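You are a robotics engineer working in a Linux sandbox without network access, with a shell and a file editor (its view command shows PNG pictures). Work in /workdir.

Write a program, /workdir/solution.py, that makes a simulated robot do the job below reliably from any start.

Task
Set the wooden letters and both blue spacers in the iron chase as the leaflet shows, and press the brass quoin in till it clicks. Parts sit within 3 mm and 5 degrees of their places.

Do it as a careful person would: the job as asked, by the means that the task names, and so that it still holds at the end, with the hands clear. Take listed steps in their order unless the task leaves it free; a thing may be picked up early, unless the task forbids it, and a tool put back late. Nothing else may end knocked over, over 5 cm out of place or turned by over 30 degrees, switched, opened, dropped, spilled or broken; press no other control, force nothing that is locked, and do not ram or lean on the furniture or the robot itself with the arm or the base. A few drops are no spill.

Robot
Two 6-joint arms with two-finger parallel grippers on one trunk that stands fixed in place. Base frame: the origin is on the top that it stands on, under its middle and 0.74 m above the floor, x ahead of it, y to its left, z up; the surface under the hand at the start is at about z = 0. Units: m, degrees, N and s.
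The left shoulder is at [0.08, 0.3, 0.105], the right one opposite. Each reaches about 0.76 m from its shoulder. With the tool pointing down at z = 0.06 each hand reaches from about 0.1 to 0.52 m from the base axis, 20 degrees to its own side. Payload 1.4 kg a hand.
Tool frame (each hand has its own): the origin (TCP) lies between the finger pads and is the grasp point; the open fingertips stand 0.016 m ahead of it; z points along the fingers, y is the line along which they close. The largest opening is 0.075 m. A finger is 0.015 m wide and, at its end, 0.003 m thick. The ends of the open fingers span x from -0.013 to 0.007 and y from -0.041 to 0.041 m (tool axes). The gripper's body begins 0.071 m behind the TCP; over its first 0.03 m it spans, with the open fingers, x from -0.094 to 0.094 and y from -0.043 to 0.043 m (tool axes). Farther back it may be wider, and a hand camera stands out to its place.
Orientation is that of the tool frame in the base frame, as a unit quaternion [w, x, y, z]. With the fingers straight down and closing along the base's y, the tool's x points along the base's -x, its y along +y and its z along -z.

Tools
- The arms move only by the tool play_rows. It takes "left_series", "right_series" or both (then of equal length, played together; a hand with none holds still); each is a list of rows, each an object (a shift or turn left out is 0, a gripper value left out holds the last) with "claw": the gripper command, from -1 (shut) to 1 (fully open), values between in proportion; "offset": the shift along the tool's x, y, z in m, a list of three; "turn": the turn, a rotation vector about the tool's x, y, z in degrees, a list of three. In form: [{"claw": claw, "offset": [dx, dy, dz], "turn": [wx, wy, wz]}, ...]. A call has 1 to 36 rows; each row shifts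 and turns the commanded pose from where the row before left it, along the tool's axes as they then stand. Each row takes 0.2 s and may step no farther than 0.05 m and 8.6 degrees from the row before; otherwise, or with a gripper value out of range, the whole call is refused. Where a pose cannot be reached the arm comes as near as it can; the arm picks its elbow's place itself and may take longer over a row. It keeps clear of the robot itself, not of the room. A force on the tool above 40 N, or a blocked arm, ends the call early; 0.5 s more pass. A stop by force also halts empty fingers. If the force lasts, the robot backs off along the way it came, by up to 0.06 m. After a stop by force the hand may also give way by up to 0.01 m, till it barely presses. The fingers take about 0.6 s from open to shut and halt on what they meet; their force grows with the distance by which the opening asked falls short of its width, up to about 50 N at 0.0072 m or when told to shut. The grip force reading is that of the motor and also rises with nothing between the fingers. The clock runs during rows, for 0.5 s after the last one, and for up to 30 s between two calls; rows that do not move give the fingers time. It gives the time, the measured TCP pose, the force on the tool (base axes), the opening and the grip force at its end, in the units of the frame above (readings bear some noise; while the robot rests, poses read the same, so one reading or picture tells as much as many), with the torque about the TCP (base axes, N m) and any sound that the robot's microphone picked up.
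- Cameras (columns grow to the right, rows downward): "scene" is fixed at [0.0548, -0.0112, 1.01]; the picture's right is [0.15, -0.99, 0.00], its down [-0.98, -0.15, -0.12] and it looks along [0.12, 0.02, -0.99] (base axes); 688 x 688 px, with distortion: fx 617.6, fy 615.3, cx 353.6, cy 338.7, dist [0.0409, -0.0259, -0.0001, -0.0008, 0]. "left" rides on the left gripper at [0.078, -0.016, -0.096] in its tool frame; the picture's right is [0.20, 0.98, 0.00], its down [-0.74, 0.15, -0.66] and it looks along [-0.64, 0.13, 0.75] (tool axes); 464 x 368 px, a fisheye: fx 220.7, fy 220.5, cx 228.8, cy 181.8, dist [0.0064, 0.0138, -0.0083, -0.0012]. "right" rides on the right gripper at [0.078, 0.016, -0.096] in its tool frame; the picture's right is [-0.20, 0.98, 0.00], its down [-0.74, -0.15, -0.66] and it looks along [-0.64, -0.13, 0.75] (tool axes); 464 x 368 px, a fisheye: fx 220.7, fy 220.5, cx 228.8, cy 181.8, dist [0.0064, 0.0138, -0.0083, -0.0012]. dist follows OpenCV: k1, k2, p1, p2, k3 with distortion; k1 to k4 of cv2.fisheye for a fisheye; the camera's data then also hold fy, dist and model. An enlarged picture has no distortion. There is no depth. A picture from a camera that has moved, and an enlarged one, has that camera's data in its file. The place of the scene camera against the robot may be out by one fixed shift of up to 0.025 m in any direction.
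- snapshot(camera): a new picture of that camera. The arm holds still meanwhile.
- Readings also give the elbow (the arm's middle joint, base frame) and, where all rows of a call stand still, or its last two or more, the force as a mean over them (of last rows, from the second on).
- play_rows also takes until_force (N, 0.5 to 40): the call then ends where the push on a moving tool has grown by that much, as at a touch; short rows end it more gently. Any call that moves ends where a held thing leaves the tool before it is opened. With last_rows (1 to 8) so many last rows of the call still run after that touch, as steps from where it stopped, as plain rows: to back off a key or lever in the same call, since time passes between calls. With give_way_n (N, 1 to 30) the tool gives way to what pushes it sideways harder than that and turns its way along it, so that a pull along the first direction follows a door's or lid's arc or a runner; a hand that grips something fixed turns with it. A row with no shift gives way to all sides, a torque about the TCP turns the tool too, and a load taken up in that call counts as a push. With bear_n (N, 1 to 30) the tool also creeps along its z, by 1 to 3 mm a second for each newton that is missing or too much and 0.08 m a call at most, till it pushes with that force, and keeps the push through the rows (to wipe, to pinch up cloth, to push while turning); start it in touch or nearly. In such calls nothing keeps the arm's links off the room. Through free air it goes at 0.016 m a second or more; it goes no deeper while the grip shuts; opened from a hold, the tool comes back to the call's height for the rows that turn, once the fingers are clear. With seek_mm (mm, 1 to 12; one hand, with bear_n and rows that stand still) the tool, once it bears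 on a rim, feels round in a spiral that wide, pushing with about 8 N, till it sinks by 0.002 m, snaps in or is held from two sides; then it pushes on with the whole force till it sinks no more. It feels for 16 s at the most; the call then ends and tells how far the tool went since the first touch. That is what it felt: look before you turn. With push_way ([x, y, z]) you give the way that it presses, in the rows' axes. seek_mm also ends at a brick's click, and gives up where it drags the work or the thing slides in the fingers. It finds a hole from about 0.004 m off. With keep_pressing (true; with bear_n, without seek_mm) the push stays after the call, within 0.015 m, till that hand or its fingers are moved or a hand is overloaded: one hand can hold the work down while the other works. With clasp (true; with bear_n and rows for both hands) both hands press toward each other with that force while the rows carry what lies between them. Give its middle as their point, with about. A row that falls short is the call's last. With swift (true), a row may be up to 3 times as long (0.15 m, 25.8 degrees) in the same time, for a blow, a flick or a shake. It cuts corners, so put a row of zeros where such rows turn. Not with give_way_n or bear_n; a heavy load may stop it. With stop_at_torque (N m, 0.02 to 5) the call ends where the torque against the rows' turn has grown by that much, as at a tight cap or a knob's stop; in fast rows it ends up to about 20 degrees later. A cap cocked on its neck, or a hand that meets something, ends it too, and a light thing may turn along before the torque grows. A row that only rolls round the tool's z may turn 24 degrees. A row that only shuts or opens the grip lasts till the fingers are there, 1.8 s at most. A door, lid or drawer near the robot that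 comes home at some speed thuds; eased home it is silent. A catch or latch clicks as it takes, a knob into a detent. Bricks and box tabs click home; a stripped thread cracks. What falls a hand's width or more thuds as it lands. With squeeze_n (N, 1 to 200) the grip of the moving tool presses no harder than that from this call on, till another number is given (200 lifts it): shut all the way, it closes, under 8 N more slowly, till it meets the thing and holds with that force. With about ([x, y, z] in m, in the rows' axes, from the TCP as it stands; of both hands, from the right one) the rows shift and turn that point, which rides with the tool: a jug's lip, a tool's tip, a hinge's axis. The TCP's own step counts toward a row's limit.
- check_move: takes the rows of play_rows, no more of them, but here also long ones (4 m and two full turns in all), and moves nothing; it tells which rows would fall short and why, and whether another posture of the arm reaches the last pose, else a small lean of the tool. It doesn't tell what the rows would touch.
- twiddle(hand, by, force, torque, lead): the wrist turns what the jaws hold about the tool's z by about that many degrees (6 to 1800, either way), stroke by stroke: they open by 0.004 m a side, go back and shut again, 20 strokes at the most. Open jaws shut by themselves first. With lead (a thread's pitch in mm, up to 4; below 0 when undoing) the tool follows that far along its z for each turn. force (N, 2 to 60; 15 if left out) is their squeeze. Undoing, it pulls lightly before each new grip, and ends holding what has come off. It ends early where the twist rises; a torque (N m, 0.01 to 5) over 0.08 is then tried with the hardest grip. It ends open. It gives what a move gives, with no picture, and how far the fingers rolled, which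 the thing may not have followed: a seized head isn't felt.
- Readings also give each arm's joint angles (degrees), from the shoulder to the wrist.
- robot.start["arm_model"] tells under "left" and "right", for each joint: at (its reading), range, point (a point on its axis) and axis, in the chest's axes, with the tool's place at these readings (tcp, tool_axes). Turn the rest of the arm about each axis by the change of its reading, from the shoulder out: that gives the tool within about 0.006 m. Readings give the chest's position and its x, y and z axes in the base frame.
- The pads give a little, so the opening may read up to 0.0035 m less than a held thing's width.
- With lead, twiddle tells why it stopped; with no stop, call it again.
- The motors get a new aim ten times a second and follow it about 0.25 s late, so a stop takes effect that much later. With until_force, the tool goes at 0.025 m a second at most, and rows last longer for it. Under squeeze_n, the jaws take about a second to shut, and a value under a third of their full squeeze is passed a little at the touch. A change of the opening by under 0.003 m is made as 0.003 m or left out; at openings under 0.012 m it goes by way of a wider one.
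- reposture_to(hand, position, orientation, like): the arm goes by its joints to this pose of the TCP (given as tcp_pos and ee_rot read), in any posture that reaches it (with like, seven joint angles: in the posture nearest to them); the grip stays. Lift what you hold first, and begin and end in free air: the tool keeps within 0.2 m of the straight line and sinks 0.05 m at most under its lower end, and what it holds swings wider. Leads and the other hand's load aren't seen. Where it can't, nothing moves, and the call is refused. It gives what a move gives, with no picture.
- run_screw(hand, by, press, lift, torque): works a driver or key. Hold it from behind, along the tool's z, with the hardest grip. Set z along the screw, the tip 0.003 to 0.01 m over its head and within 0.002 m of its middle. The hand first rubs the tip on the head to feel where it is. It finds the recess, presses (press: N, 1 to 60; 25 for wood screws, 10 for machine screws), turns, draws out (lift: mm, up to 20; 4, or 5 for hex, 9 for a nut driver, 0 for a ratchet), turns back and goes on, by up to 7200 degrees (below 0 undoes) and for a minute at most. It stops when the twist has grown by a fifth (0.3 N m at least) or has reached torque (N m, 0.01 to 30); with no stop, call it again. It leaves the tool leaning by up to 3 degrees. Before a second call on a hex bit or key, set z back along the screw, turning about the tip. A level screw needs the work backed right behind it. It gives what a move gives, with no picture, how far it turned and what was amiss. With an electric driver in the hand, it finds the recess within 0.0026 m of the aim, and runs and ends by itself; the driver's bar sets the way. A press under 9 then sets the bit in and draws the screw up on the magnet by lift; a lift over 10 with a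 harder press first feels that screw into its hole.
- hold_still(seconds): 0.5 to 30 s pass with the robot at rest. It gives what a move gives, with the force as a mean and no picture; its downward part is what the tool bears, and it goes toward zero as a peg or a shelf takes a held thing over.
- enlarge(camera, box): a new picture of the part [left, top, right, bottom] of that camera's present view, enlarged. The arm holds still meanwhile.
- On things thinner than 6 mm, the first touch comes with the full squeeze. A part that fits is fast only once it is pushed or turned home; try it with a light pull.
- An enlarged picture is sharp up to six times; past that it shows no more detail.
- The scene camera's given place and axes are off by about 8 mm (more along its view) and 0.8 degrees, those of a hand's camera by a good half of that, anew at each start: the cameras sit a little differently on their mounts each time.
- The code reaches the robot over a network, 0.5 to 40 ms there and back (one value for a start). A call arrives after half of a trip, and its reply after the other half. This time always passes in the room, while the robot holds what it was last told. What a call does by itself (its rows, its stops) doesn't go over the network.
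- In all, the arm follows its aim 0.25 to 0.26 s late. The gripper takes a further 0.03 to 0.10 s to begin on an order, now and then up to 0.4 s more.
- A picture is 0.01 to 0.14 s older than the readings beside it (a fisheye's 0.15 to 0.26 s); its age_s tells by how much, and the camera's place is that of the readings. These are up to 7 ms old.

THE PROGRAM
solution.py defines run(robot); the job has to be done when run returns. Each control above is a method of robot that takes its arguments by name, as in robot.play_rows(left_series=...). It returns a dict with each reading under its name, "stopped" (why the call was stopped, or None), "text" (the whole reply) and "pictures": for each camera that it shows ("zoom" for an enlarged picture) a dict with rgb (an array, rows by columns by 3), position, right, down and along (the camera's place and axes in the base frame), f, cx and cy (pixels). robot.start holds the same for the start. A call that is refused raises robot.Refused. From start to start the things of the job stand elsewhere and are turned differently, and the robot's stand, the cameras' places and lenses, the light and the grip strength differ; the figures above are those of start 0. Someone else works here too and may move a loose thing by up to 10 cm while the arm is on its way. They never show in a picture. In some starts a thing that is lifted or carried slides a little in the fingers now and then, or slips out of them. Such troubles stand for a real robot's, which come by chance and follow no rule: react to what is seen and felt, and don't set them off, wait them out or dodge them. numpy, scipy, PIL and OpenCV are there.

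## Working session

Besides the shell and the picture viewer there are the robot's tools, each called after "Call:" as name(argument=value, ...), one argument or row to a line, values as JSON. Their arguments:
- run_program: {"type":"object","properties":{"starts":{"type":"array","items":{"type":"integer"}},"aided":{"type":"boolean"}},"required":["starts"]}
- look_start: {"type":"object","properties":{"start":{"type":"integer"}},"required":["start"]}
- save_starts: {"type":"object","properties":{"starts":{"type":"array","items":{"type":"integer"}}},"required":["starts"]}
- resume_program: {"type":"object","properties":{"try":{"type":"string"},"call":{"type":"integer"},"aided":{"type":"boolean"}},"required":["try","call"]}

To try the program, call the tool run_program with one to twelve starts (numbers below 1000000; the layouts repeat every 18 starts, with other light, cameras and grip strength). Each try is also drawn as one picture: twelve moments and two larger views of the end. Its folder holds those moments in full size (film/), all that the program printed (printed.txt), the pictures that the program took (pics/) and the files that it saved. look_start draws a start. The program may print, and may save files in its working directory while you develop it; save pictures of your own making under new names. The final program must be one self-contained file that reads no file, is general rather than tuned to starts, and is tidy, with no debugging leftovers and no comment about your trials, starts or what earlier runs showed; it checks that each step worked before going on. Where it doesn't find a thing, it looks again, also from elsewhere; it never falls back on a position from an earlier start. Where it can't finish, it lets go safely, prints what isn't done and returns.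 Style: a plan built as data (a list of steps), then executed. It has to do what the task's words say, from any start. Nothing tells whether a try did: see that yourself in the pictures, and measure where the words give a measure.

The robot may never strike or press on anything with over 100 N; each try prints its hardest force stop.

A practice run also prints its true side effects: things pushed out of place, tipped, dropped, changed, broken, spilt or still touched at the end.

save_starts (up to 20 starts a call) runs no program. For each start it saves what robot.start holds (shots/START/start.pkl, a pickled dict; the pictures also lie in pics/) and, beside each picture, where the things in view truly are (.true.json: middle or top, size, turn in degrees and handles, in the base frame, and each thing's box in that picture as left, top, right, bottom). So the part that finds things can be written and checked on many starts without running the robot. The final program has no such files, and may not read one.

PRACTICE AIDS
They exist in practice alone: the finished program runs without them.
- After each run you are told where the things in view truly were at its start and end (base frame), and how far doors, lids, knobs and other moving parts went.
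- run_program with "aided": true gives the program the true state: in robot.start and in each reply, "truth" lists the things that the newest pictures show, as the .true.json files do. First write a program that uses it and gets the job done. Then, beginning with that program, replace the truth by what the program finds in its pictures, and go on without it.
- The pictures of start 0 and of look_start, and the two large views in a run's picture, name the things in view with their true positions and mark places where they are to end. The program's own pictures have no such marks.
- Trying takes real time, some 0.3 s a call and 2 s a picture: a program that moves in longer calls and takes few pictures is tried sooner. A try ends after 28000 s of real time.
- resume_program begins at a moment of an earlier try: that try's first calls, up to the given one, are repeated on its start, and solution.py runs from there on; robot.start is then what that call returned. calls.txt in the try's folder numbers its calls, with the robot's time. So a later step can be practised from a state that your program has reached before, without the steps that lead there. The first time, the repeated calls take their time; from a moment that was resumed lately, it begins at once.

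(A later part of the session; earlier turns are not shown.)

View /workdir/pics/a.png

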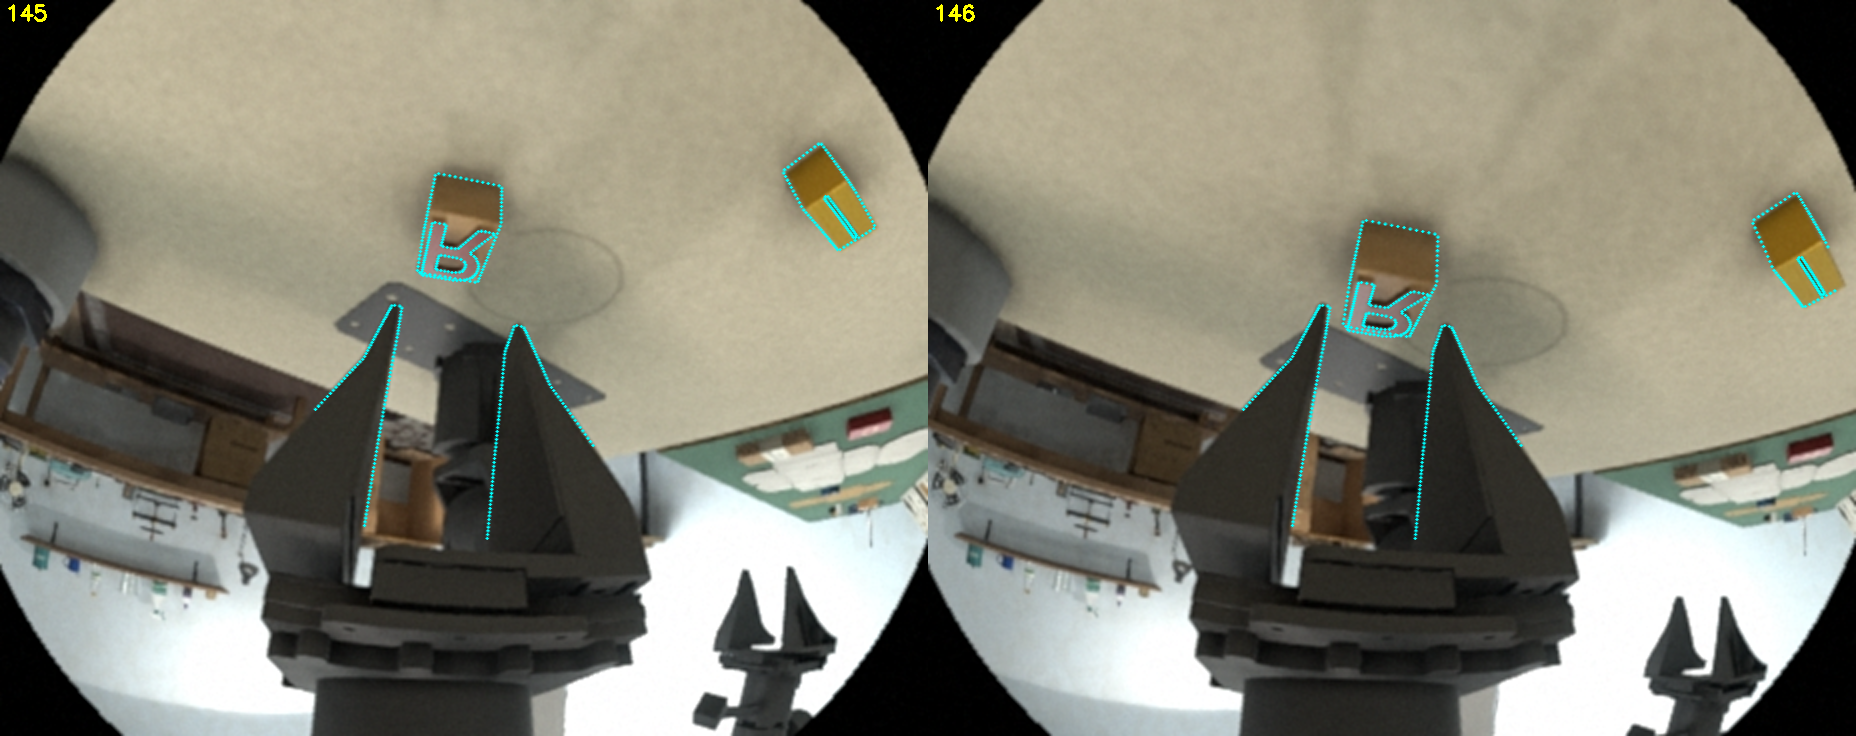

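```bash
cd /workdir && ls && wc -l src/*.py dev/*.py && cat build.sh && cat src/a_geometry.py src/b_shapes.py
```

```text
build.sh
dbg.txt
dev
pics
runs
shots
solution.py
src
start0
    69 src/a_geometry.py
   196 src/b_shapes.py
   209 src/c_vision.py
   225 src/d_arm.py
   213 src/e_bench.py
   199 src/f_plan.py
   272 src/g_job.py
    54 dev/base.py
    56 dev/bundle.py
  1383 dev/full.py
    39 dev/lib.py
    43 dev/meas1.py
    42 dev/meas2.py
    29 dev/t1.py
    14 dev/t10.py
    29 dev/t11.py
    17 dev/t12.py
    10 dev/t13.py
    11 dev/t14.py
    17 dev/t15.py
     5 dev/t16.py
    20 dev/t17.py
    10 dev/t18.py
     6 dev/t19.py
    12 dev/t2.py
     8 dev/t20.py
    21 dev/t21.py
    13 dev/t22.py
     4 dev/t23.py
     6 dev/t24.py
     2 dev/t25.py
    21 dev/t3.py
    16 dev/t4.py
    49 dev/t5.py
    50 dev/t6.py
    12 dev/t7.py
    52 dev/t8.py
    13 dev/t9.py
    82 dev/z_debug.py
    18 dev/z_exp.py
    22 dev/z_survey.py
  3569 total
#!/bin/bash
# ./build.sh [dev]
cd /workdir
if [ "$1" = dev ]; then
  cat src/[a-y]_*.py > dev/full.py
  cat dev/full.py dev/z_debug.py | sed 's/^    def call(\*\*k):/&/' > solution.py
else cat src/[a-y]_*.py > solution.py; fi
python3 -c "exec(open('solution.py').read())"
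"""Sets FRAGILE in the iron chase, as the leaflet shows, and locks it with the quoin."""
from dataclasses import dataclass, replace
from functools import partial
from itertools import product

import cv2
import numpy as np
from scipy.spatial.transform import Rotation

MM = 0.001
DEG = np.pi / 180
UP = np.array([0.0, 0.0, 1.0])


# ------------------------------------------------------------------ poses

def pose(position=(0, 0, 0), turn=(0, 0, 0)):
    """A 4 x 4 pose from a position and a rotation vector or matrix."""
    turn = np.asarray(turn, float)
    T = np.eye(4)
    T[:3, :3] = turn if turn.ndim == 2 else cv2.Rodrigues(turn)[0]
    T[:3, 3] = position
    return T


def flat(x, y, yaw, z=0.0):
    return pose((x, y, z), (0, 0, yaw))


def nudge(v):
    """The pose of six numbers: a shift, then a rotation vector."""
    return pose(v[:3], v[3:6])


def inv(T):
    return pose(-T[:3, :3].T @ T[:3, 3], T[:3, :3].T)


def apply(T, points):
    return np.asarray(points, float) @ T[:3, :3].T + T[:3, 3]


def rotvec(R):
    return Rotation.from_matrix(R[:3, :3]).as_rotvec()


def gap(A, B):
    """Shift and turn from pose A to pose B, along the axes they are given in."""
    return np.r_[B[:3, 3] - A[:3, 3], rotvec(B[:3, :3] @ A[:3, :3].T)]


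def yaw_of(T):
    return np.arctan2(T[1, 0] - T[0, 1], T[0, 0] + T[1, 1])


def raised(T, height):
    return pose((0, 0, height)) @ T


def wrap(angle):
    return (angle + np.pi) % (2 * np.pi) - np.pi


def spread(*sigmas):
    return np.diag(np.square(np.hstack(sigmas)))


norm = np.linalg.norm


# ------------------------------------------------------------------ what the things look like

LIGHT, RED, WARM = range(3)                  # the colour cues that edges are sought in
LENGTH, BODY, RELIEF = 36 * MM, 20 * MM, 2.8 * MM
CHASE_HALF = np.array([120.9, 30.3]) * MM    # outside, half length and half width
WELL_HALF = np.array([108.9, 18.3]) * MM     # inside
FLOOR, RIM = 6 * MM, 15.4 * MM               # heights over the table
TIP = 16 * MM                                # fingertips ahead of the TCP

ROW = ["spacer", "E", "L", "I", "G", "A", "R", "F", "spacer", "quoin"]     # as the leaflet shows it

# Outlines of the mirrored letters in mm, x and y in turn; a second list is a hole.
GLYPHS = {
    "E": [[-8.3, 15.4, -8.3, 10.5, 4.4, 10.5, 4.4, 2.7, -7.4, 2.7, -7.4, -2.3, 4.4, -2.3,
           4.4, -10.5, -9.1, -10.5, -9.1, -15.4, 9.1, -15.4, 9.1, 15.4]],
    "L": [[8.1, 15.4, 3.5, 15.4, 3.5, -10.5, -8.1, -10.5, -8.1, -15.4, 8.1, -15.4]],
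    "I": [[-3.4, 15.4, -3.4, -15.4, 3.4, -15.4, 3.4, 15.4]],
    "G": [[-2.3, 15.4, -5.0, 14.8, -8.2, 13.0, -10.1, 10.7, -11.3, 7.8, -6.9, 6.1, -4.7, 9.2,
           -2.2, 10.4, 1.0, 10.5, 3.9, 9.1, 5.9, 6.3, 6.7, 3.5, 6.9, -1.9, 6.1, -5.7, 4.4, -8.6,
           2.0, -10.2, -1.6, -10.6, -4.3, -10.0, -7.2, -8.1, -7.2, -3.8, -1.5, -3.8, -1.5, 0.7,
           -11.9, 0.7, -11.9, -10.2, -10.1, -12.1, -6.3, -14.3, -2.8, -15.3, 1.3, -15.4,
           3.8, -14.9, 7.4, -12.9, 9.8, -9.8, 10.9, -7.3, 11.7, -3.4, 11.9, 0.3, 11.3, 6.1,
           9.1, 10.9, 7.0, 13.1, 4.4, 14.6, 1.0, 15.4]],
    "A": [[-3.1, 15.4, -12.8, -15.4, -7.5, -15.4, -5.1, -7.6, 5.1, -7.6, 7.5, -15.4,
           12.8, -15.4, 3.1, 15.4], [0.0, 10.2, 3.7, -2.6, -3.7, -2.6]],
    "R": [[-5.7, 14.5, -8.7, 11.8, -9.7, 9.1, -10.0, 6.2, -9.6, 3.1, -7.4, -0.9, -4.8, -2.6,
           -11.0, -15.4, -5.5, -15.4, -0.1, -3.7, 5.9, -3.7, 5.9, -15.4, 10.7, -15.4, 10.7, 15.4,
           -2.8, 15.4], [-4.2, 9.1, -1.4, 10.5, 5.8, 10.5, 5.8, 1.3, -1.5, 1.3, -3.4, 2.0,
                         -4.7, 3.7, -5.0, 6.5]],
    "F": [[-7.4, 15.4, -7.4, 10.5, 3.1, 10.5, 3.1, 0.9, -7.1, 0.9, -7.1, -4.1, 3.1, -4.1,
           3.1, -15.4, 7.4, -15.4, 7.4, 15.4]],
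}
WIDTHS = {"spacer": 22.0 * MM, "quoin": 20.0 * MM, "E": 21.7 * MM, "L": 19.7 * MM, "I": 11.8 * MM,
          "G": 27.2 * MM, "A": 29.4 * MM, "R": 25.2 * MM, "F": 18.3 * MM}
PLACES = [sum(WIDTHS[k] for k in ROW[:i]) + WIDTHS[kind] / 2 - WELL_HALF[0] for i, kind in enumerate(ROW)]


class Edges:
    """Points on edges. Each row: place, step along the edge, the normals of its two faces,
    the way out of the shape, a cue and that cue's contrast (inside less outside)."""

    def __init__(self, rows):
        self.rows = np.asarray(rows, float).reshape(-1, 17)
        self.at, self.step, self.face_a, self.face_b, self.out = np.split(self.rows[:, :15], 5, 1)
        self.cue, self.contrast = self.rows[:, 15].astype(int), self.rows[:, 16]

    def __len__(self):
        return len(self.rows)

    def __getitem__(self, which):
        return Edges(self.rows[which])

    def moved(self, T):
        rows = self.rows.copy()
        rows[:, :15] = (rows[:, :15].reshape(-1, 3) @ T[:3, :3].T).reshape(-1, 15)
        rows[:, :3] += T[:3, 3]
        return Edges(rows)


def joined(edge_sets):
    return Edges(np.vstack([np.empty((0, 17))] + [e.rows for e in edge_sets]))


def line_edges(a, b, face_a, face_b, out, look, pitch):
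    count = max(1, round(norm(b - a) / pitch))
    step = (b - a) / count
    return Edges([np.r_[a + (i + 0.5) * step, step, face_a, face_b, out, look] for i in range(count)])


def solid_moved(solid, T, grown=0.0):
    """A convex solid is a list of planes: outward normal, then distance."""
    normals = solid[:, :3] @ T[:3, :3].T
    return np.c_[normals, solid[:, 3] + normals @ T[:3, 3] + grown]


@dataclass
class Shape:
    edges: Edges
    solids: list

    def moved(self, T, grown=0.0):
        return Shape(self.edges.moved(T), [solid_moved(solid, T, grown) for solid in self.solids])

    def __add__(self, other):
        return Shape(joined([self.edges, other.edges]), self.solids + other.solids)


NOTHING = Shape(joined([]), [])


def frustum(foot, head, look=(LIGHT, -0.5), pitch=2 * MM):
    """The body between two level rectangles, each given as (x from, x to, y from, y to, z)."""
    corners = np.array([[[r[i], r[2 + j], r[4]] for i, j in np.ndindex(2, 2)] for r in (foot, head)])
    corners = corners.reshape(2, 2, 2, 3)
    planes, sets = np.zeros((3, 2, 4)), []
    for axis, side in np.ndindex(3, 2):
        a, b, c, d = corners.take(side, axis).reshape(4, 3)
        normal = np.cross(d - a, c - b)
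        normal *= np.sign(normal @ (a - corners.mean((0, 1, 2)))) / norm(normal)
        planes[axis, side] = *normal, normal @ a
    for (i, j), (side_i, side_j) in product([(0, 1), (0, 2), (1, 2)], np.ndindex(2, 2)):
        face_a, face_b = planes[i, side_i, :3], planes[j, side_j, :3]
        sets.append(line_edges(*corners.take(side_j, j).take(side_i, i), face_a, face_b,
                               face_a + face_b, look, pitch))
    return Shape(joined(sets), [planes.reshape(6, 4)])


def box(low, high, *how):
    span = low[0], high[0], low[1], high[1]
    return frustum((*span, low[2]), (*span, high[2]), *how)


def paint(outline, z, look, pitch=1.5 * MM):
    """A level outline that runs anticlockwise round the paint."""
    corners = np.c_[outline, np.full(len(outline), z)]
    return Shape(joined(line_edges(a, b, UP, UP, np.cross(b - a, UP) / norm(b - a), look, pitch)
                        for a, b in zip(corners, np.roll(corners, -1, 0))), [])


def rectangle(half_x, half_y):
    return np.array([[-1, -1], [1, -1], [1, 1], [-1, 1]]) * [half_x, half_y]


def part_shape(kind):
    """A part's frame stands in the middle of its foot; y points to the top of the letter."""
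    half = np.array([WIDTHS[kind], LENGTH]) / 2 - 0.2 * MM     # the edges are rounded
    look = {"spacer": (WARM, -0.5), "quoin": (WARM, 0.4)}.get(kind, (WARM, 0.2))
    shape = box((*-half, 0), (*half, BODY), look)
    if kind == "quoin":
        shape += paint(rectangle(0.8 * MM, 16 * MM), BODY, (LIGHT, -0.4))
    for outline in GLYPHS.get(kind, []):
        shape += paint(np.reshape(outline, (-1, 2)) * MM, BODY + RELIEF, (RED, 0.3))
    return shape


def chase_shape():
    """The chase's frame stands in its middle; x runs from the first spacer to the quoin.
    The edges of its foot are left out, as they are lost in its shadow."""
    (a, b), (c, d), iron = CHASE_HALF, WELL_HALF, (LIGHT, -0.4)
    circle = np.linspace(0, 2 * np.pi, 12, endpoint=False)
    bolt = np.c_[np.cos(circle), np.sin(circle)] * 4.4 * MM + [a + 12 * MM, 0]
    half = box((a - 5 * MM, -12 * MM, 0), (a + 22 * MM, 12 * MM, 5.2 * MM), iron)
    half += paint(bolt, 8.2 * MM, (LIGHT, 0.4))
    half.solids += box((-a, d, 0), (a, b, RIM)).solids + box((c, -b, 0), (a, b, RIM)).solids
    shape = (half + half.moved(flat(0, 0, np.pi))
             + Shape(box((-a, -b, 0), (a, b, RIM), iron, 3 * MM).edges, box((-a, -b, 0), (a, b, FLOOR)).solids)
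             + paint(rectangle(a, b), RIM, (WARM, -0.12), 6 * MM)
             + paint(rectangle(c + 1.2 * MM, d + 1.2 * MM), RIM, (LIGHT, -0.15), 4 * MM))
    return Shape(shape.edges[shape.edges.at[:, 2] > 5 * MM], shape.solids)


# Cuts through one finger of the shut gripper, in the tool frame: x from, x to, y from, y to, z.
FINGER_CUTS = np.array([[-4.7, 7.0, -0.3, 2.8, 16.0], [-29.9, 6.9, 1.0, 7.5, -10.6],
                        [-47.1, 7.4, 2.0, 16.1, -32.0], [-70.0, 8.0, 2.0, 32.0, -71.0]]) * MM


def finger_shape(side):
    cuts = FINGER_CUTS * [1, 1, side, side, 1]
    shape = sum((frustum(a, b, pitch=1.3 * MM) for a, b in zip(cuts, cuts[1:])), NOTHING)
    edges = shape.edges
    lengthwise = (edges.step[:, 2] != 0) & (edges.at[:, 2] > cuts[2, 4])
    return Shape(edges[lengthwise | (edges.at[:, 2] > TIP - 0.1 * MM)], shape.solids)


SHAPES = {kind: part_shape(kind) for kind in WIDTHS} | {"chase": chase_shape()}
FINGERS = {side: finger_shape(side) for side in (1, -1)}
ONE_WAY = set(GLYPHS) - {"I"}                # these don't look the same after half a turn
HOUSING = box((-0.094, -0.06, -0.17), (0.012, 0.06, -0.066))


def gripper_shape(opening):
    """The fingers, and the housing as a thing that hides others."""
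    return sum((finger.moved(pose((0, side * opening / 2, 0))) for side, finger in FINGERS.items()),
               Shape(NOTHING.edges, HOUSING.solids))


@dataclass(eq=False)
class Part:
    kind: str
    pose: np.ndarray
    match: float = 1.0      # how well it fitted the picture it was last seen in

    @property
    def shape(self):
        return SHAPES[self.kind].moved(self.pose)

    @property
    def corners(self):
        top = BODY + RELIEF * (self.kind in GLYPHS)
        half = WIDTHS[self.kind] / 2, LENGTH / 2
        return apply(self.pose, [(*xy, z) for xy in rectangle(*half) for z in (0, top)])

    @property
    def middle(self):
        return self.corners.mean(0)
```

```bash
cd /workdir && cat src/c_vision.py src/d_arm.py
```

```text
# ------------------------------------------------------------------ fitting shapes to pictures

BLEED = 0.6     # a colour spreads into a darker neighbour by so many pixels for each e-fold of brightness


def sample(image, uv):
    """The image's values at pixel positions of any shape (..., 2)."""
    points = uv.reshape(-1, 2).astype(np.float32)
    padded = np.zeros((-(-len(points) // 1024) * 1024, 2), np.float32)
    padded[:len(points)] = points
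    values = cv2.remap(image, padded.reshape(-1, 1024, 2), None, cv2.INTER_LINEAR,
                       borderMode=cv2.BORDER_REPLICATE)
    return values.reshape(len(padded), -1)[:len(points)].reshape(*uv.shape[:-1], -1)


class View:
    """One picture, with its lens and its colour cues."""

    def __init__(self, picture):
        self.picture = picture
        self.rgb = np.ascontiguousarray(picture["rgb"])
        self.size = np.array(self.rgb.shape[1::-1])
        self.f = np.array([picture["f"], picture.get("fy", picture["f"])])
        self.centre = np.array([picture["cx"], picture["cy"]])
        axes = np.column_stack([picture[axis] for axis in ("right", "down", "along")])
        self.given = pose(picture["position"], Rotation.from_matrix(axes).as_matrix())
        soft = cv2.GaussianBlur(self.rgb.astype(np.float32), (0, 0), 0.7) + 12
        r, g, b = np.log(soft).transpose(2, 0, 1)
        grey = soft.mean(2)
        self.cues = np.dstack([grey / cv2.GaussianBlur(grey, (0, 0), 12), r - 1.6 * g + 0.6 * b, r - b])
        self.slopes = {}

    def project(self, points):
        """Pixels of points in the camera's frame."""
        xy, z = points[:, :2], np.maximum(points[:, 2:], 1e-4)
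        model, k = self.picture.get("model"), self.picture.get("dist")
        if model == "fisheye":
            r = np.maximum(norm(xy, axis=1, keepdims=True), 1e-9)
            angle = np.arctan2(r, z)
            xy = xy / r * angle * np.polyval([*k[::-1], 1], angle ** 2)
        elif model:
            r2 = np.minimum(np.square(xy / z).sum(1, keepdims=True), 1)
            xy = xy / z * np.polyval([k[4], k[1], k[0], 1], r2)
        else:
            xy = xy / z
        return xy * self.f + self.centre

    def covers(self, points, margin=4):
        uv = self.project(points)
        return (((uv > margin) & (uv < self.size - 1 - margin)).all(1)
                & (points[:, 2] > 0.52 * norm(points, axis=1)))

    def slope(self, blur):
        """Steps in each cue across columns and rows, as seen under a blur."""
        if blur not in self.slopes:
            soft = cv2.GaussianBlur(self.cues, (0, 0), blur)
            self.slopes[blur] = [np.dstack(np.gradient(soft[..., cue])[::-1]) * np.float32(2.5 * blur + 1)
                                 for cue in range(3)]
        return self.slopes[blur]


def hidden(points, eye, solids):
    """Which of the points have one of the solids between them and the eye."""
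    blocked = np.zeros(len(points), bool)
    for solid in solids:
        rate = (points - eye) @ solid[:, :3].T
        t = (solid[:, 3] - solid[:, :3] @ eye) / np.where(np.abs(rate) < 1e-12, 1e-12, rate)
        enter = np.where(rate < 0, t, 0).max(1)
        blocked |= enter < np.where(rate < 0, 1, t).min(1, initial=1)
    return blocked


def in_sight(view, edges, camera, solids):
    """Which edge points are paint or silhouette that the camera can see."""
    eye = camera[:3, 3]
    ray = eye - edges.at
    ray /= norm(ray, axis=1, keepdims=True)
    a, b = (edges.face_a * ray).sum(1), (edges.face_b * ray).sum(1)
    painted = (edges.face_a == edges.face_b).all(1)
    seen = np.where(painted, a > 0.25, a * b < 0) & view.covers(apply(inv(camera), edges.at))
    beside = edges.at[seen] + edges.out[seen] * 0.7 * MM + ray[seen] * MM
    seen[seen] = ~hidden(beside, eye, solids)
    return seen


@dataclass
class Fit:
    x: np.ndarray           # the numbers that were sought
    cov: np.ndarray
    match: np.ndarray       # for each edge point, how well it lies on an edge of the picture
    weight: np.ndarray

    def quality(self, which=slice(None)):
        return (self.match[which] @ self.weight[which]) / max(self.weight[which].sum(), 1e-6)


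def linearised(view, edges, place, x):
    """Pixels of the edge points, their outward normals, weights and change with each number."""
    T = place(x)
    uv = view.project(apply(T, edges.at))
    along = view.project(apply(T, edges.at + edges.step)) - uv
    length = np.maximum(norm(along, axis=1), 1e-6)
    normal = along[:, ::-1] * [1, -1] / length[:, None]
    outward = view.project(apply(T, edges.at + edges.out * 1e-4)) - uv
    normal *= np.sign((normal * outward).sum(1))[:, None]
    change = np.stack([(view.project(apply(place(x + d), edges.at)) - uv) / 1e-5
                       for d in np.eye(len(x)) * 1e-5], 2)
    return uv, normal, np.minimum(length / 3, 1), change


def edge_scores(view, edges, lines, steps, blur):
    """How well the edges lie on those of the blurred picture after each of many steps."""
    uv, normal, weight, change = lines
    slope, score = view.slope(int(np.clip(2 ** round(np.log2(blur)), 1, 8))), np.zeros(len(steps))
    for cue in np.unique(edges.cue):
        k = edges.cue == cue
        found = sample(slope[cue], uv[k] + np.moveaxis(change[k] @ steps.T, 2, 0))
        score += np.clip(-(found * normal[k]).sum(2) / edges.contrast[k], -0.2, 1) @ weight[k]
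    return score / weight.sum()


def search(view, edges, place, cov, count=1500):
    """Finds the edges from far off: ever tighter random guesses on an ever sharper picture."""
    rng = np.random.default_rng(0)
    edges = edges[rng.permutation(len(edges))[:220]]
    x, scatter, information = np.zeros(len(cov)), cov * 1.5, np.linalg.inv(cov)
    for _ in range(9):
        lines = linearised(view, edges, place, x)
        across = np.einsum("nu,nuk->nk", lines[1], lines[3])
        doubt = np.sqrt(np.einsum("nk,kl,nl->n", across, scatter, across).mean())
        if doubt < 1.2:
            break
        steps = rng.multivariate_normal(x * 0, scatter, count, check_valid="ignore")
        steps[0] = 0
        guesses = x + steps
        score = edge_scores(view, edges, lines, steps, doubt / 3)
        score -= 0.004 * np.einsum("gk,kl,gl->g", guesses, information, guesses)
        best = guesses[np.argsort(-score)[:count // 50]]
        x = best[0]
        scatter = (best - x).T @ (best - x) / len(best) * 0.7 + 0.03 * scatter
    return x


def fit(view, edges, place, cov, x=None):
    """Fits the numbers x, whose prior is (0, cov), so that the edges lie on those of the picture.
    place(x) takes the edges into the camera's frame."""
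    if len(edges) < 8:
        return Fit(np.zeros(len(cov)), cov, np.zeros(len(edges)), np.zeros(len(edges)))
    x = search(view, edges, place, cov) if x is None else np.array(x, float)
    prior, each = np.linalg.inv(cov), np.arange(len(edges))
    for reach in 6, 4, 3, 2, 1.5, 1.5:
        uv, normal, weight, change = linearised(view, edges, place, x)
        offsets = np.arange(-2 * reach - 2, 2 * reach + 2.5) / 2
        profiles = sample(view.cues, uv[:, None] + normal[:, None] * offsets[:, None])
        profile = profiles[each, :, edges.cue]
        step = (profile[:, :-4] - profile[:, 4:]) * 1.5 / edges.contrast[:, None]
        offsets = offsets[2:-2]
        peak = (step[:, 1:-1] >= step[:, :-2]) & (step[:, 1:-1] > step[:, 2:])
        appeal = peak * np.clip(step[:, 1:-1], 0, 2) * np.exp(-(offsets[1:-1] / reach) ** 2)
        k = appeal.argmax(1) + 1
        before, top, after = step[each, k - 1], step[each, k], step[each, k + 1]
        found = offsets[k] + np.clip(0.25 * (after - before) / np.maximum(2 * top - before - after, 1e-6), -1, 1)
        brighter = np.log(profiles[each, k - 1, LIGHT] / profiles[each, np.minimum(k + 5, len(offsets) + 3), LIGHT])
        found -= BLEED * brighter * (edges.cue != LIGHT)
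        strength = np.clip((top - 0.25) / 0.5, 0, 1) * (appeal.max(1) > 0)
        across = np.einsum("nu,nuk->nk", normal, change)
        dx = x * 0
        for _ in range(4):
            match = strength / (1 + ((found - across @ dx) / (0.5 * reach)) ** 2) ** 2
            weighted = across.T * (match * weight)
            information = weighted @ across + prior
            dx = np.linalg.solve(information, weighted @ found - prior @ x)
        x = x + dx
    return Fit(x, np.linalg.inv(information), strength * (np.abs(found - across @ dx) < 1.0), weight)


def fit_part(view, camera, part, sigmas, solids=()):
    """Fits a part's shift and turn, along the axes it is given in. Gives the part and the match."""
    shape, middle = SHAPES[part.kind], pose(apply(part.pose, (0, 0, BODY / 2)))
    free = np.diag(sigmas)[:, np.nonzero(sigmas)[0]]

    def place(x):
        return middle @ nudge(free @ x) @ inv(middle) @ part.pose

    x, to_camera = None, inv(camera)
    for _ in range(2):
        T = part.pose if x is None else place(x)
        moved = shape.moved(T)
        edges = shape.edges[in_sight(view, moved.edges, camera, moved.solids + list(solids))]
        result = fit(view, edges, lambda x: to_camera @ place(x), np.eye(free.shape[1]), x)
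        x = result.x
    return Part(part.kind, place(x), result.quality())


def sweep(view, camera, kind, rest, centre, radius):
    """Tries a part at every yaw near a place. Gives the best score and the part as it then lies."""
    shape, best = SHAPES[kind], (-1.0, None)
    shifts = np.mgrid[-radius:radius + 1e-6:1.5 * MM, -radius:radius + 1e-6:1.5 * MM].reshape(2, -1).T
    blur = view.f[0] * MM / norm(camera[:3, 3] - (*centre, 0))
    for yaw in np.arange(0, 360 if kind in ONE_WAY else 180, 7.5) * DEG:
        T = flat(*centre, yaw) @ rest
        edges = shape.edges[in_sight(view, shape.edges, inv(T) @ camera, [])]
        if len(edges) > 20:
            lines = linearised(view, edges, lambda x: inv(camera) @ pose((*x, 0)) @ T, np.zeros(2))
            score = edge_scores(view, edges, lines, shifts, blur)
            if score.max() > best[0]:
                best = score.max(), Part(kind, pose((*shifts[score.argmax()], 0)) @ T)
    return best


# ------------------------------------------------------------------ the arms

class Trouble(Exception):
    """A step did not go as planned, so the bench has to be looked over again."""


JOINTS = [0, 1, 3, 4, 5, 6]                                         # the third reading is no joint
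FRICTION = np.array([0.42, 1.12, 0.92, 0.55, 0.6, 0.62]) * DEG      # a motor trails its aim by this
BACKLASH = np.array([0.23, 0.08, 0.02, 0.06, 0.08, 0.07]) * DEG     # and its link trails it by this
PASSING = np.array([0.15, 0.1, 0.1, 0.25, 0.2, 0.15]) * DEG         # errors that change with posture
SCATTER = np.array([0.1, 0.2, 0.25, 0.2, 0.12, 0.12]) * DEG         # how far off a joint comes to rest
WEIGHTS = np.array([1, 1, 1, 0.04, 0.04, 0.04])                     # weighs turns against shifts
READY = np.array([0, 5, 92, 72, 90, 0]) * DEG
PARKED = READY - [70 * DEG, 0, 0, 0, 0, 0]
WIDEST = 0.075


class Arm:
    """One arm. Its errors against the map are learnt from what its camera sees:
    the base's shift and turn, the tool's shift, and lasting and passing joint offsets."""

    def __init__(self, robot, side):
        start = robot.start
        model = start["arm_model"][side]
        chest = pose(start["chest position"], np.transpose(start["chest axes"]))
        self.robot, self.side = robot, side
        self.zero = np.radians(model["at"])[JOINTS]
        self.low, self.high = np.radians(model["range"])[JOINTS].T + np.outer([1, -1], FRICTION + 0.6 * DEG)
        self.points = apply(chest, model["point"])[JOINTS]
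        self.axes = np.array(model["axis"])[JOINTS] @ chest[:3, :3].T
        self.axes /= norm(self.axes, axis=1, keepdims=True)
        self.home = chest @ pose(model["tcp"], Rotation.from_matrix(np.transpose(model["tool_axes"])).as_matrix())
        stand = box((-0.036, -0.1, 0), (0.036, 0.1, 0.02)) + box((-0.045, -0.045, 0), (0.06, 0.045, 0.14))
        self.base_solids = stand.moved(flat(*self.points[0, :2], 0)).solids
        self.forget()
        self.trail = np.array([FRICTION, FRICTION])     # going backwards and forwards
        self.links = self.zero
        self.note(start)
        self.mount = inv(self.read) @ View(start["pictures"][side]).given
        self.calibrated = False
        self.aim = None         # the joints last commanded; None where the robot has set its own aim
        self.held = None        # the part in the fingers, with its pose in the tool frame

    def forget(self):
        self.errors = np.zeros(21)
        self.cov = spread([12 * MM] * 2, 3 * MM, [0.7 * DEG] * 3, [1.2 * MM] * 3,
                          [0.4 * DEG] * 3, [1.6 * DEG] * 3, PASSING)
        self.trust = 0          # rises with each look that fits the map, and falls with each that does not

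    def note(self, reply):
        """Takes in the readings of a reply."""
        w, x, y, z = reply[self.side + "_ee_rot"]
        self.read = pose(reply[self.side + "_tcp_pos"], Rotation.from_quat([x, y, z, w]).as_matrix())
        self.opening = reply[self.side + "_width"]
        self.motors = np.radians(reply[self.side + "_joint angles"])[JOINTS]
        links = np.clip(self.links, self.motors - BACKLASH, self.motors + BACKLASH)
        kept = 0.92 * np.exp(-norm(links - self.links))
        fading = np.r_[np.ones(15), np.full(6, kept)]
        self.links, self.errors = links, self.errors * fading
        self.cov = self.cov * np.outer(fading, fading) + spread(np.zeros(15), PASSING) * (1 - kept ** 2)
        return reply

    def chain(self, q):
        """The tool's pose as the robot reckons it, and its change with each joint."""
        T, lines = np.eye(4), []
        for point, axis, angle in zip(self.points, self.axes, q - self.zero):
            lines.append((T[:3, :3] @ point + T[:3, 3], T[:3, :3] @ axis))
            R = cv2.Rodrigues(axis * angle)[0]
            T = T @ pose(point - R @ point, R)
        T = T @ self.home
        points, axes = np.transpose(lines, (1, 0, 2))
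        return T, np.vstack([np.cross(axes, T[:3, 3] - points).T, axes.T])

    def tool_at(self, q, errors=None):
        e = self.errors if errors is None else errors
        return nudge(e[:6]) @ self.chain(q + e[9:15] + e[15:])[0] @ pose(e[6:9])

    @property
    def tool(self):
        return self.tool_at(self.links)

    @property
    def camera(self):
        return self.tool @ self.mount

    @property
    def parked(self):
        return np.abs(self.links - PARKED).max() < 5 * DEG

    def solve(self, goal):
        """Joints that put the tool at the goal; at a joint's limit the tool leans instead.
        Also tells whether the goal is met."""
        e = self.errors
        goal = inv(nudge(e[:6])) @ goal @ pose(-e[6:9])
        q, offsets = READY.copy(), e[9:15] + e[15:]
        reach = goal[:3, 3] - self.points[0]
        q[0] = np.sign(self.axes[0, 2]) * np.arctan2(reach[1], reach[0])
        T, J = self.chain(q)
        q[5] = gap(T, goal)[3:] @ J[3:, 5]
        for _ in range(25):
            q = np.clip(q, self.low, self.high)
            T, J = self.chain(q + offsets)
            miss, free = gap(T, goal) * WEIGHTS, np.ones(6, bool)
            for _ in range(2):
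                A = J * WEIGHTS[:, None] * free
                step = np.linalg.solve(A.T @ A + 1e-6 * np.eye(6), A.T @ miss)
                free &= np.where(step > 0, q < self.high, q > self.low)
            if np.abs(step).max() < 1e-4:
                break
            q = q + step * min(1, 0.5 / np.abs(step).max())
        return np.clip(q, self.low, self.high), norm(miss) < 0.2 * MM

    def take_aim(self):
        """Lifts the hand into free air and sets the robot's aim to where it stands, so that it is known again."""
        if self.read[2, 3] < 0.07:
            self.play([{"offset": (self.read[2, :3] * 0.01).tolist()}] * 4 + [{}] * 2)
        T, motors = self.chain(self.motors)[0], self.motors
        x, y, z, w = Rotation.from_matrix(T[:3, :3]).as_quat().tolist()
        self.note(self.robot.reposture_to(hand=self.side, position=T[:3, 3].tolist(), orientation=[w, x, y, z],
                                          like=np.degrees(np.insert(motors, 2, 0)).tolist()))
        self.aim = motors

    def play(self, rows):
        """Plays rows. The aim is unknown afterwards unless they all ran as given."""
        aim, self.aim = self.aim, None
        for first in range(0, len(rows), 36):
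            reply = self.note(self.robot.play_rows(**{self.side + "_series": rows[first:first + 36]}))
            if reply["stopped"] or "out of reach" in reply["text"]:
                raise Trouble(f"the {self.side} arm stopped: {reply['stopped'] or 'out of reach'}")
        self.aim = aim
        return reply

    def follow(self, aims):
        """Plays one row for each of these aims of the joints, and waits for the arm."""
        path = [self.chain(q)[0] for q in [self.aim, *aims]]
        steps = [inv(a) @ b for a, b in zip(path, path[1:])]
        self.aim = aims[-1]
        return self.play([{"offset": T[:3, 3].tolist(), "turn": np.degrees(rotvec(T)).tolist()} for T in steps]
                         + [{}] * 3)

    def push(self, shift):
        """Moves the aim on, to press harder on what the hand touches."""
        way = np.linalg.solve(self.chain(self.aim)[1], np.r_[shift, 0, 0, 0])
        return self.follow([self.aim + way / 2, self.aim + way])

    def glide(self, q, pace=0.04, touching=False):
        """Moves straight in joint space. Friction and backlash are taken up first, and joints
        that stay are eased. In free air, each move shows anew how far the motors trail."""
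        if self.aim is None:
            self.take_aim()
        way, before = q - self.links, self.motors
        sign = np.sign(way).astype(int)
        which = (sign > 0).astype(int), np.arange(6)
        load = np.r_[1, max(norm(self.chain(q)[0][:2, 3] - self.points[0, :2]) / 0.28, 0.8), 1, 1, 1, 1]
        first = np.where(sign, self.links + sign * (self.trail[which] * load + BACKLASH), before)
        easing = np.linspace(self.aim, first, 2 + int(np.abs(first - self.aim).sum() / (8 * DEG)))[1:]
        tenths = [self.chain(first + way * t)[0] for t in np.linspace(0, 1, 11)]
        steps = np.array([gap(a, b) for a, b in zip(tenths, tenths[1:])])
        count = 10 * max(norm(steps[:, :3], axis=1).max() / pace, norm(steps[:, 3:], axis=1).max() / (8 * DEG))
        speed = np.ones(1) if count < 0.4 else np.r_[1 / 3, 2 / 3, np.ones(max(int(count) - 1, 0)), 2 / 3, 1 / 3]
        reply = self.follow([*easing, *first + np.outer(np.cumsum(speed) / speed.sum(), way)])
        if not touching:
            seen = np.clip(sign * (self.aim - self.motors) / load, 0.2 * FRICTION, 2 * FRICTION) - self.trail[which]
            slid = sign * (self.motors - before) > 0.15 * DEG
            self.trail[which] += np.where(slid, 0.5 * seen, np.maximum(seen, 0))
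        return reply

    def go(self, goal, pace=0.04, touching=False):
        """A joint that starts to move scatters, so one with little to do rests if others can make up for it."""
        way = self.solve(goal)[0] - self.links
        J = self.chain(self.links + way)[1] * WEIGHTS[:, None]
        options = []
        for moving in product((False, True), repeat=6):
            if (moving | (np.abs(way) < 1.5 * DEG)).all():
                rest = J @ (way * np.logical_not(moving))
                more = np.linalg.lstsq(J * moving, rest)[0]
                options.append((norm(np.r_[rest - J @ more, norm(J, axis=0) * SCATTER * moving]), (way + more) * moving))
        way = min(options, key=lambda option: option[0])[1]
        return self.glide(self.links + way, pace, touching)

    def open(self, width):
        self.play([{"claw": float(np.clip(2 * width / WIDEST - 1, -1, 1))}, {}])

    def calibrate(self):
        """Finds how the camera sits on the hand from the outline of the fingers."""
        view = View(self.robot.enlarge(camera=self.side, box=[132, 90, 332, 290])["pictures"]["zoom"])
        given, fingers, x = self.mount, gripper_shape(self.opening).edges, None
        for _ in range(2):
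            edges = fingers[in_sight(view, fingers, given if x is None else given @ nudge(x), HOUSING.solids)]
            result = fit(view, edges, lambda x: inv(given @ nudge(x)), spread([5 * MM] * 3, [0.6 * DEG] * 3), x)
            x = result.x
        if result.quality() > 0.7:
            self.mount, self.calibrated = given @ nudge(x), True

    def own_solids(self):
        """What rides on the hand and hides things from its camera, in the tool frame."""
        held = self.held.shape.solids if self.held else []
        return [solid_moved(solid, np.eye(4), 1.5 * MM) for solid in gripper_shape(self.opening).solids + held]

    def locate(self, view, things):
        """Learns from a picture of known things where the hand truly is. Gives the match."""
        camera = self.camera
        near = sum((t.shape for t in things if norm(t.pose[:3, 3] - camera[:3, 3]) < 0.4), NOTHING)
        moves = [inv(camera) @ self.tool_at(self.links, self.errors + d) @ self.mount for d in np.eye(21) * 1e-4]
        H = np.transpose([np.r_[T[:3, 3], rotvec(T)] for T in moves]) / 1e-4
        prior, own, x = H @ self.cov @ H.T, self.own_solids(), None
        for _ in range(2):
            guess = camera if x is None else camera @ nudge(x)
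            solids = near.solids + [solid_moved(solid, guess @ inv(self.mount)) for solid in own]
            edges = near.edges[in_sight(view, near.edges, guess, solids)]
            result = fit(view, edges, lambda x: inv(camera @ nudge(x)), prior, x)
            x = result.x
        if result.quality() > 0.4:
            gain = self.cov @ H.T @ np.linalg.inv(prior)
            self.errors = self.errors + gain @ x
            self.cov = self.cov - gain @ (prior - result.cov) @ gain.T
        self.trust = min(self.trust + 1, 4) if result.quality() > 0.5 else max(self.trust - 1, 0)
        return result.quality()

    def look(self, things):
        view = View(self.robot.snapshot(camera=self.side)["pictures"][self.side])
        self.locate(view, things)
        return view
```

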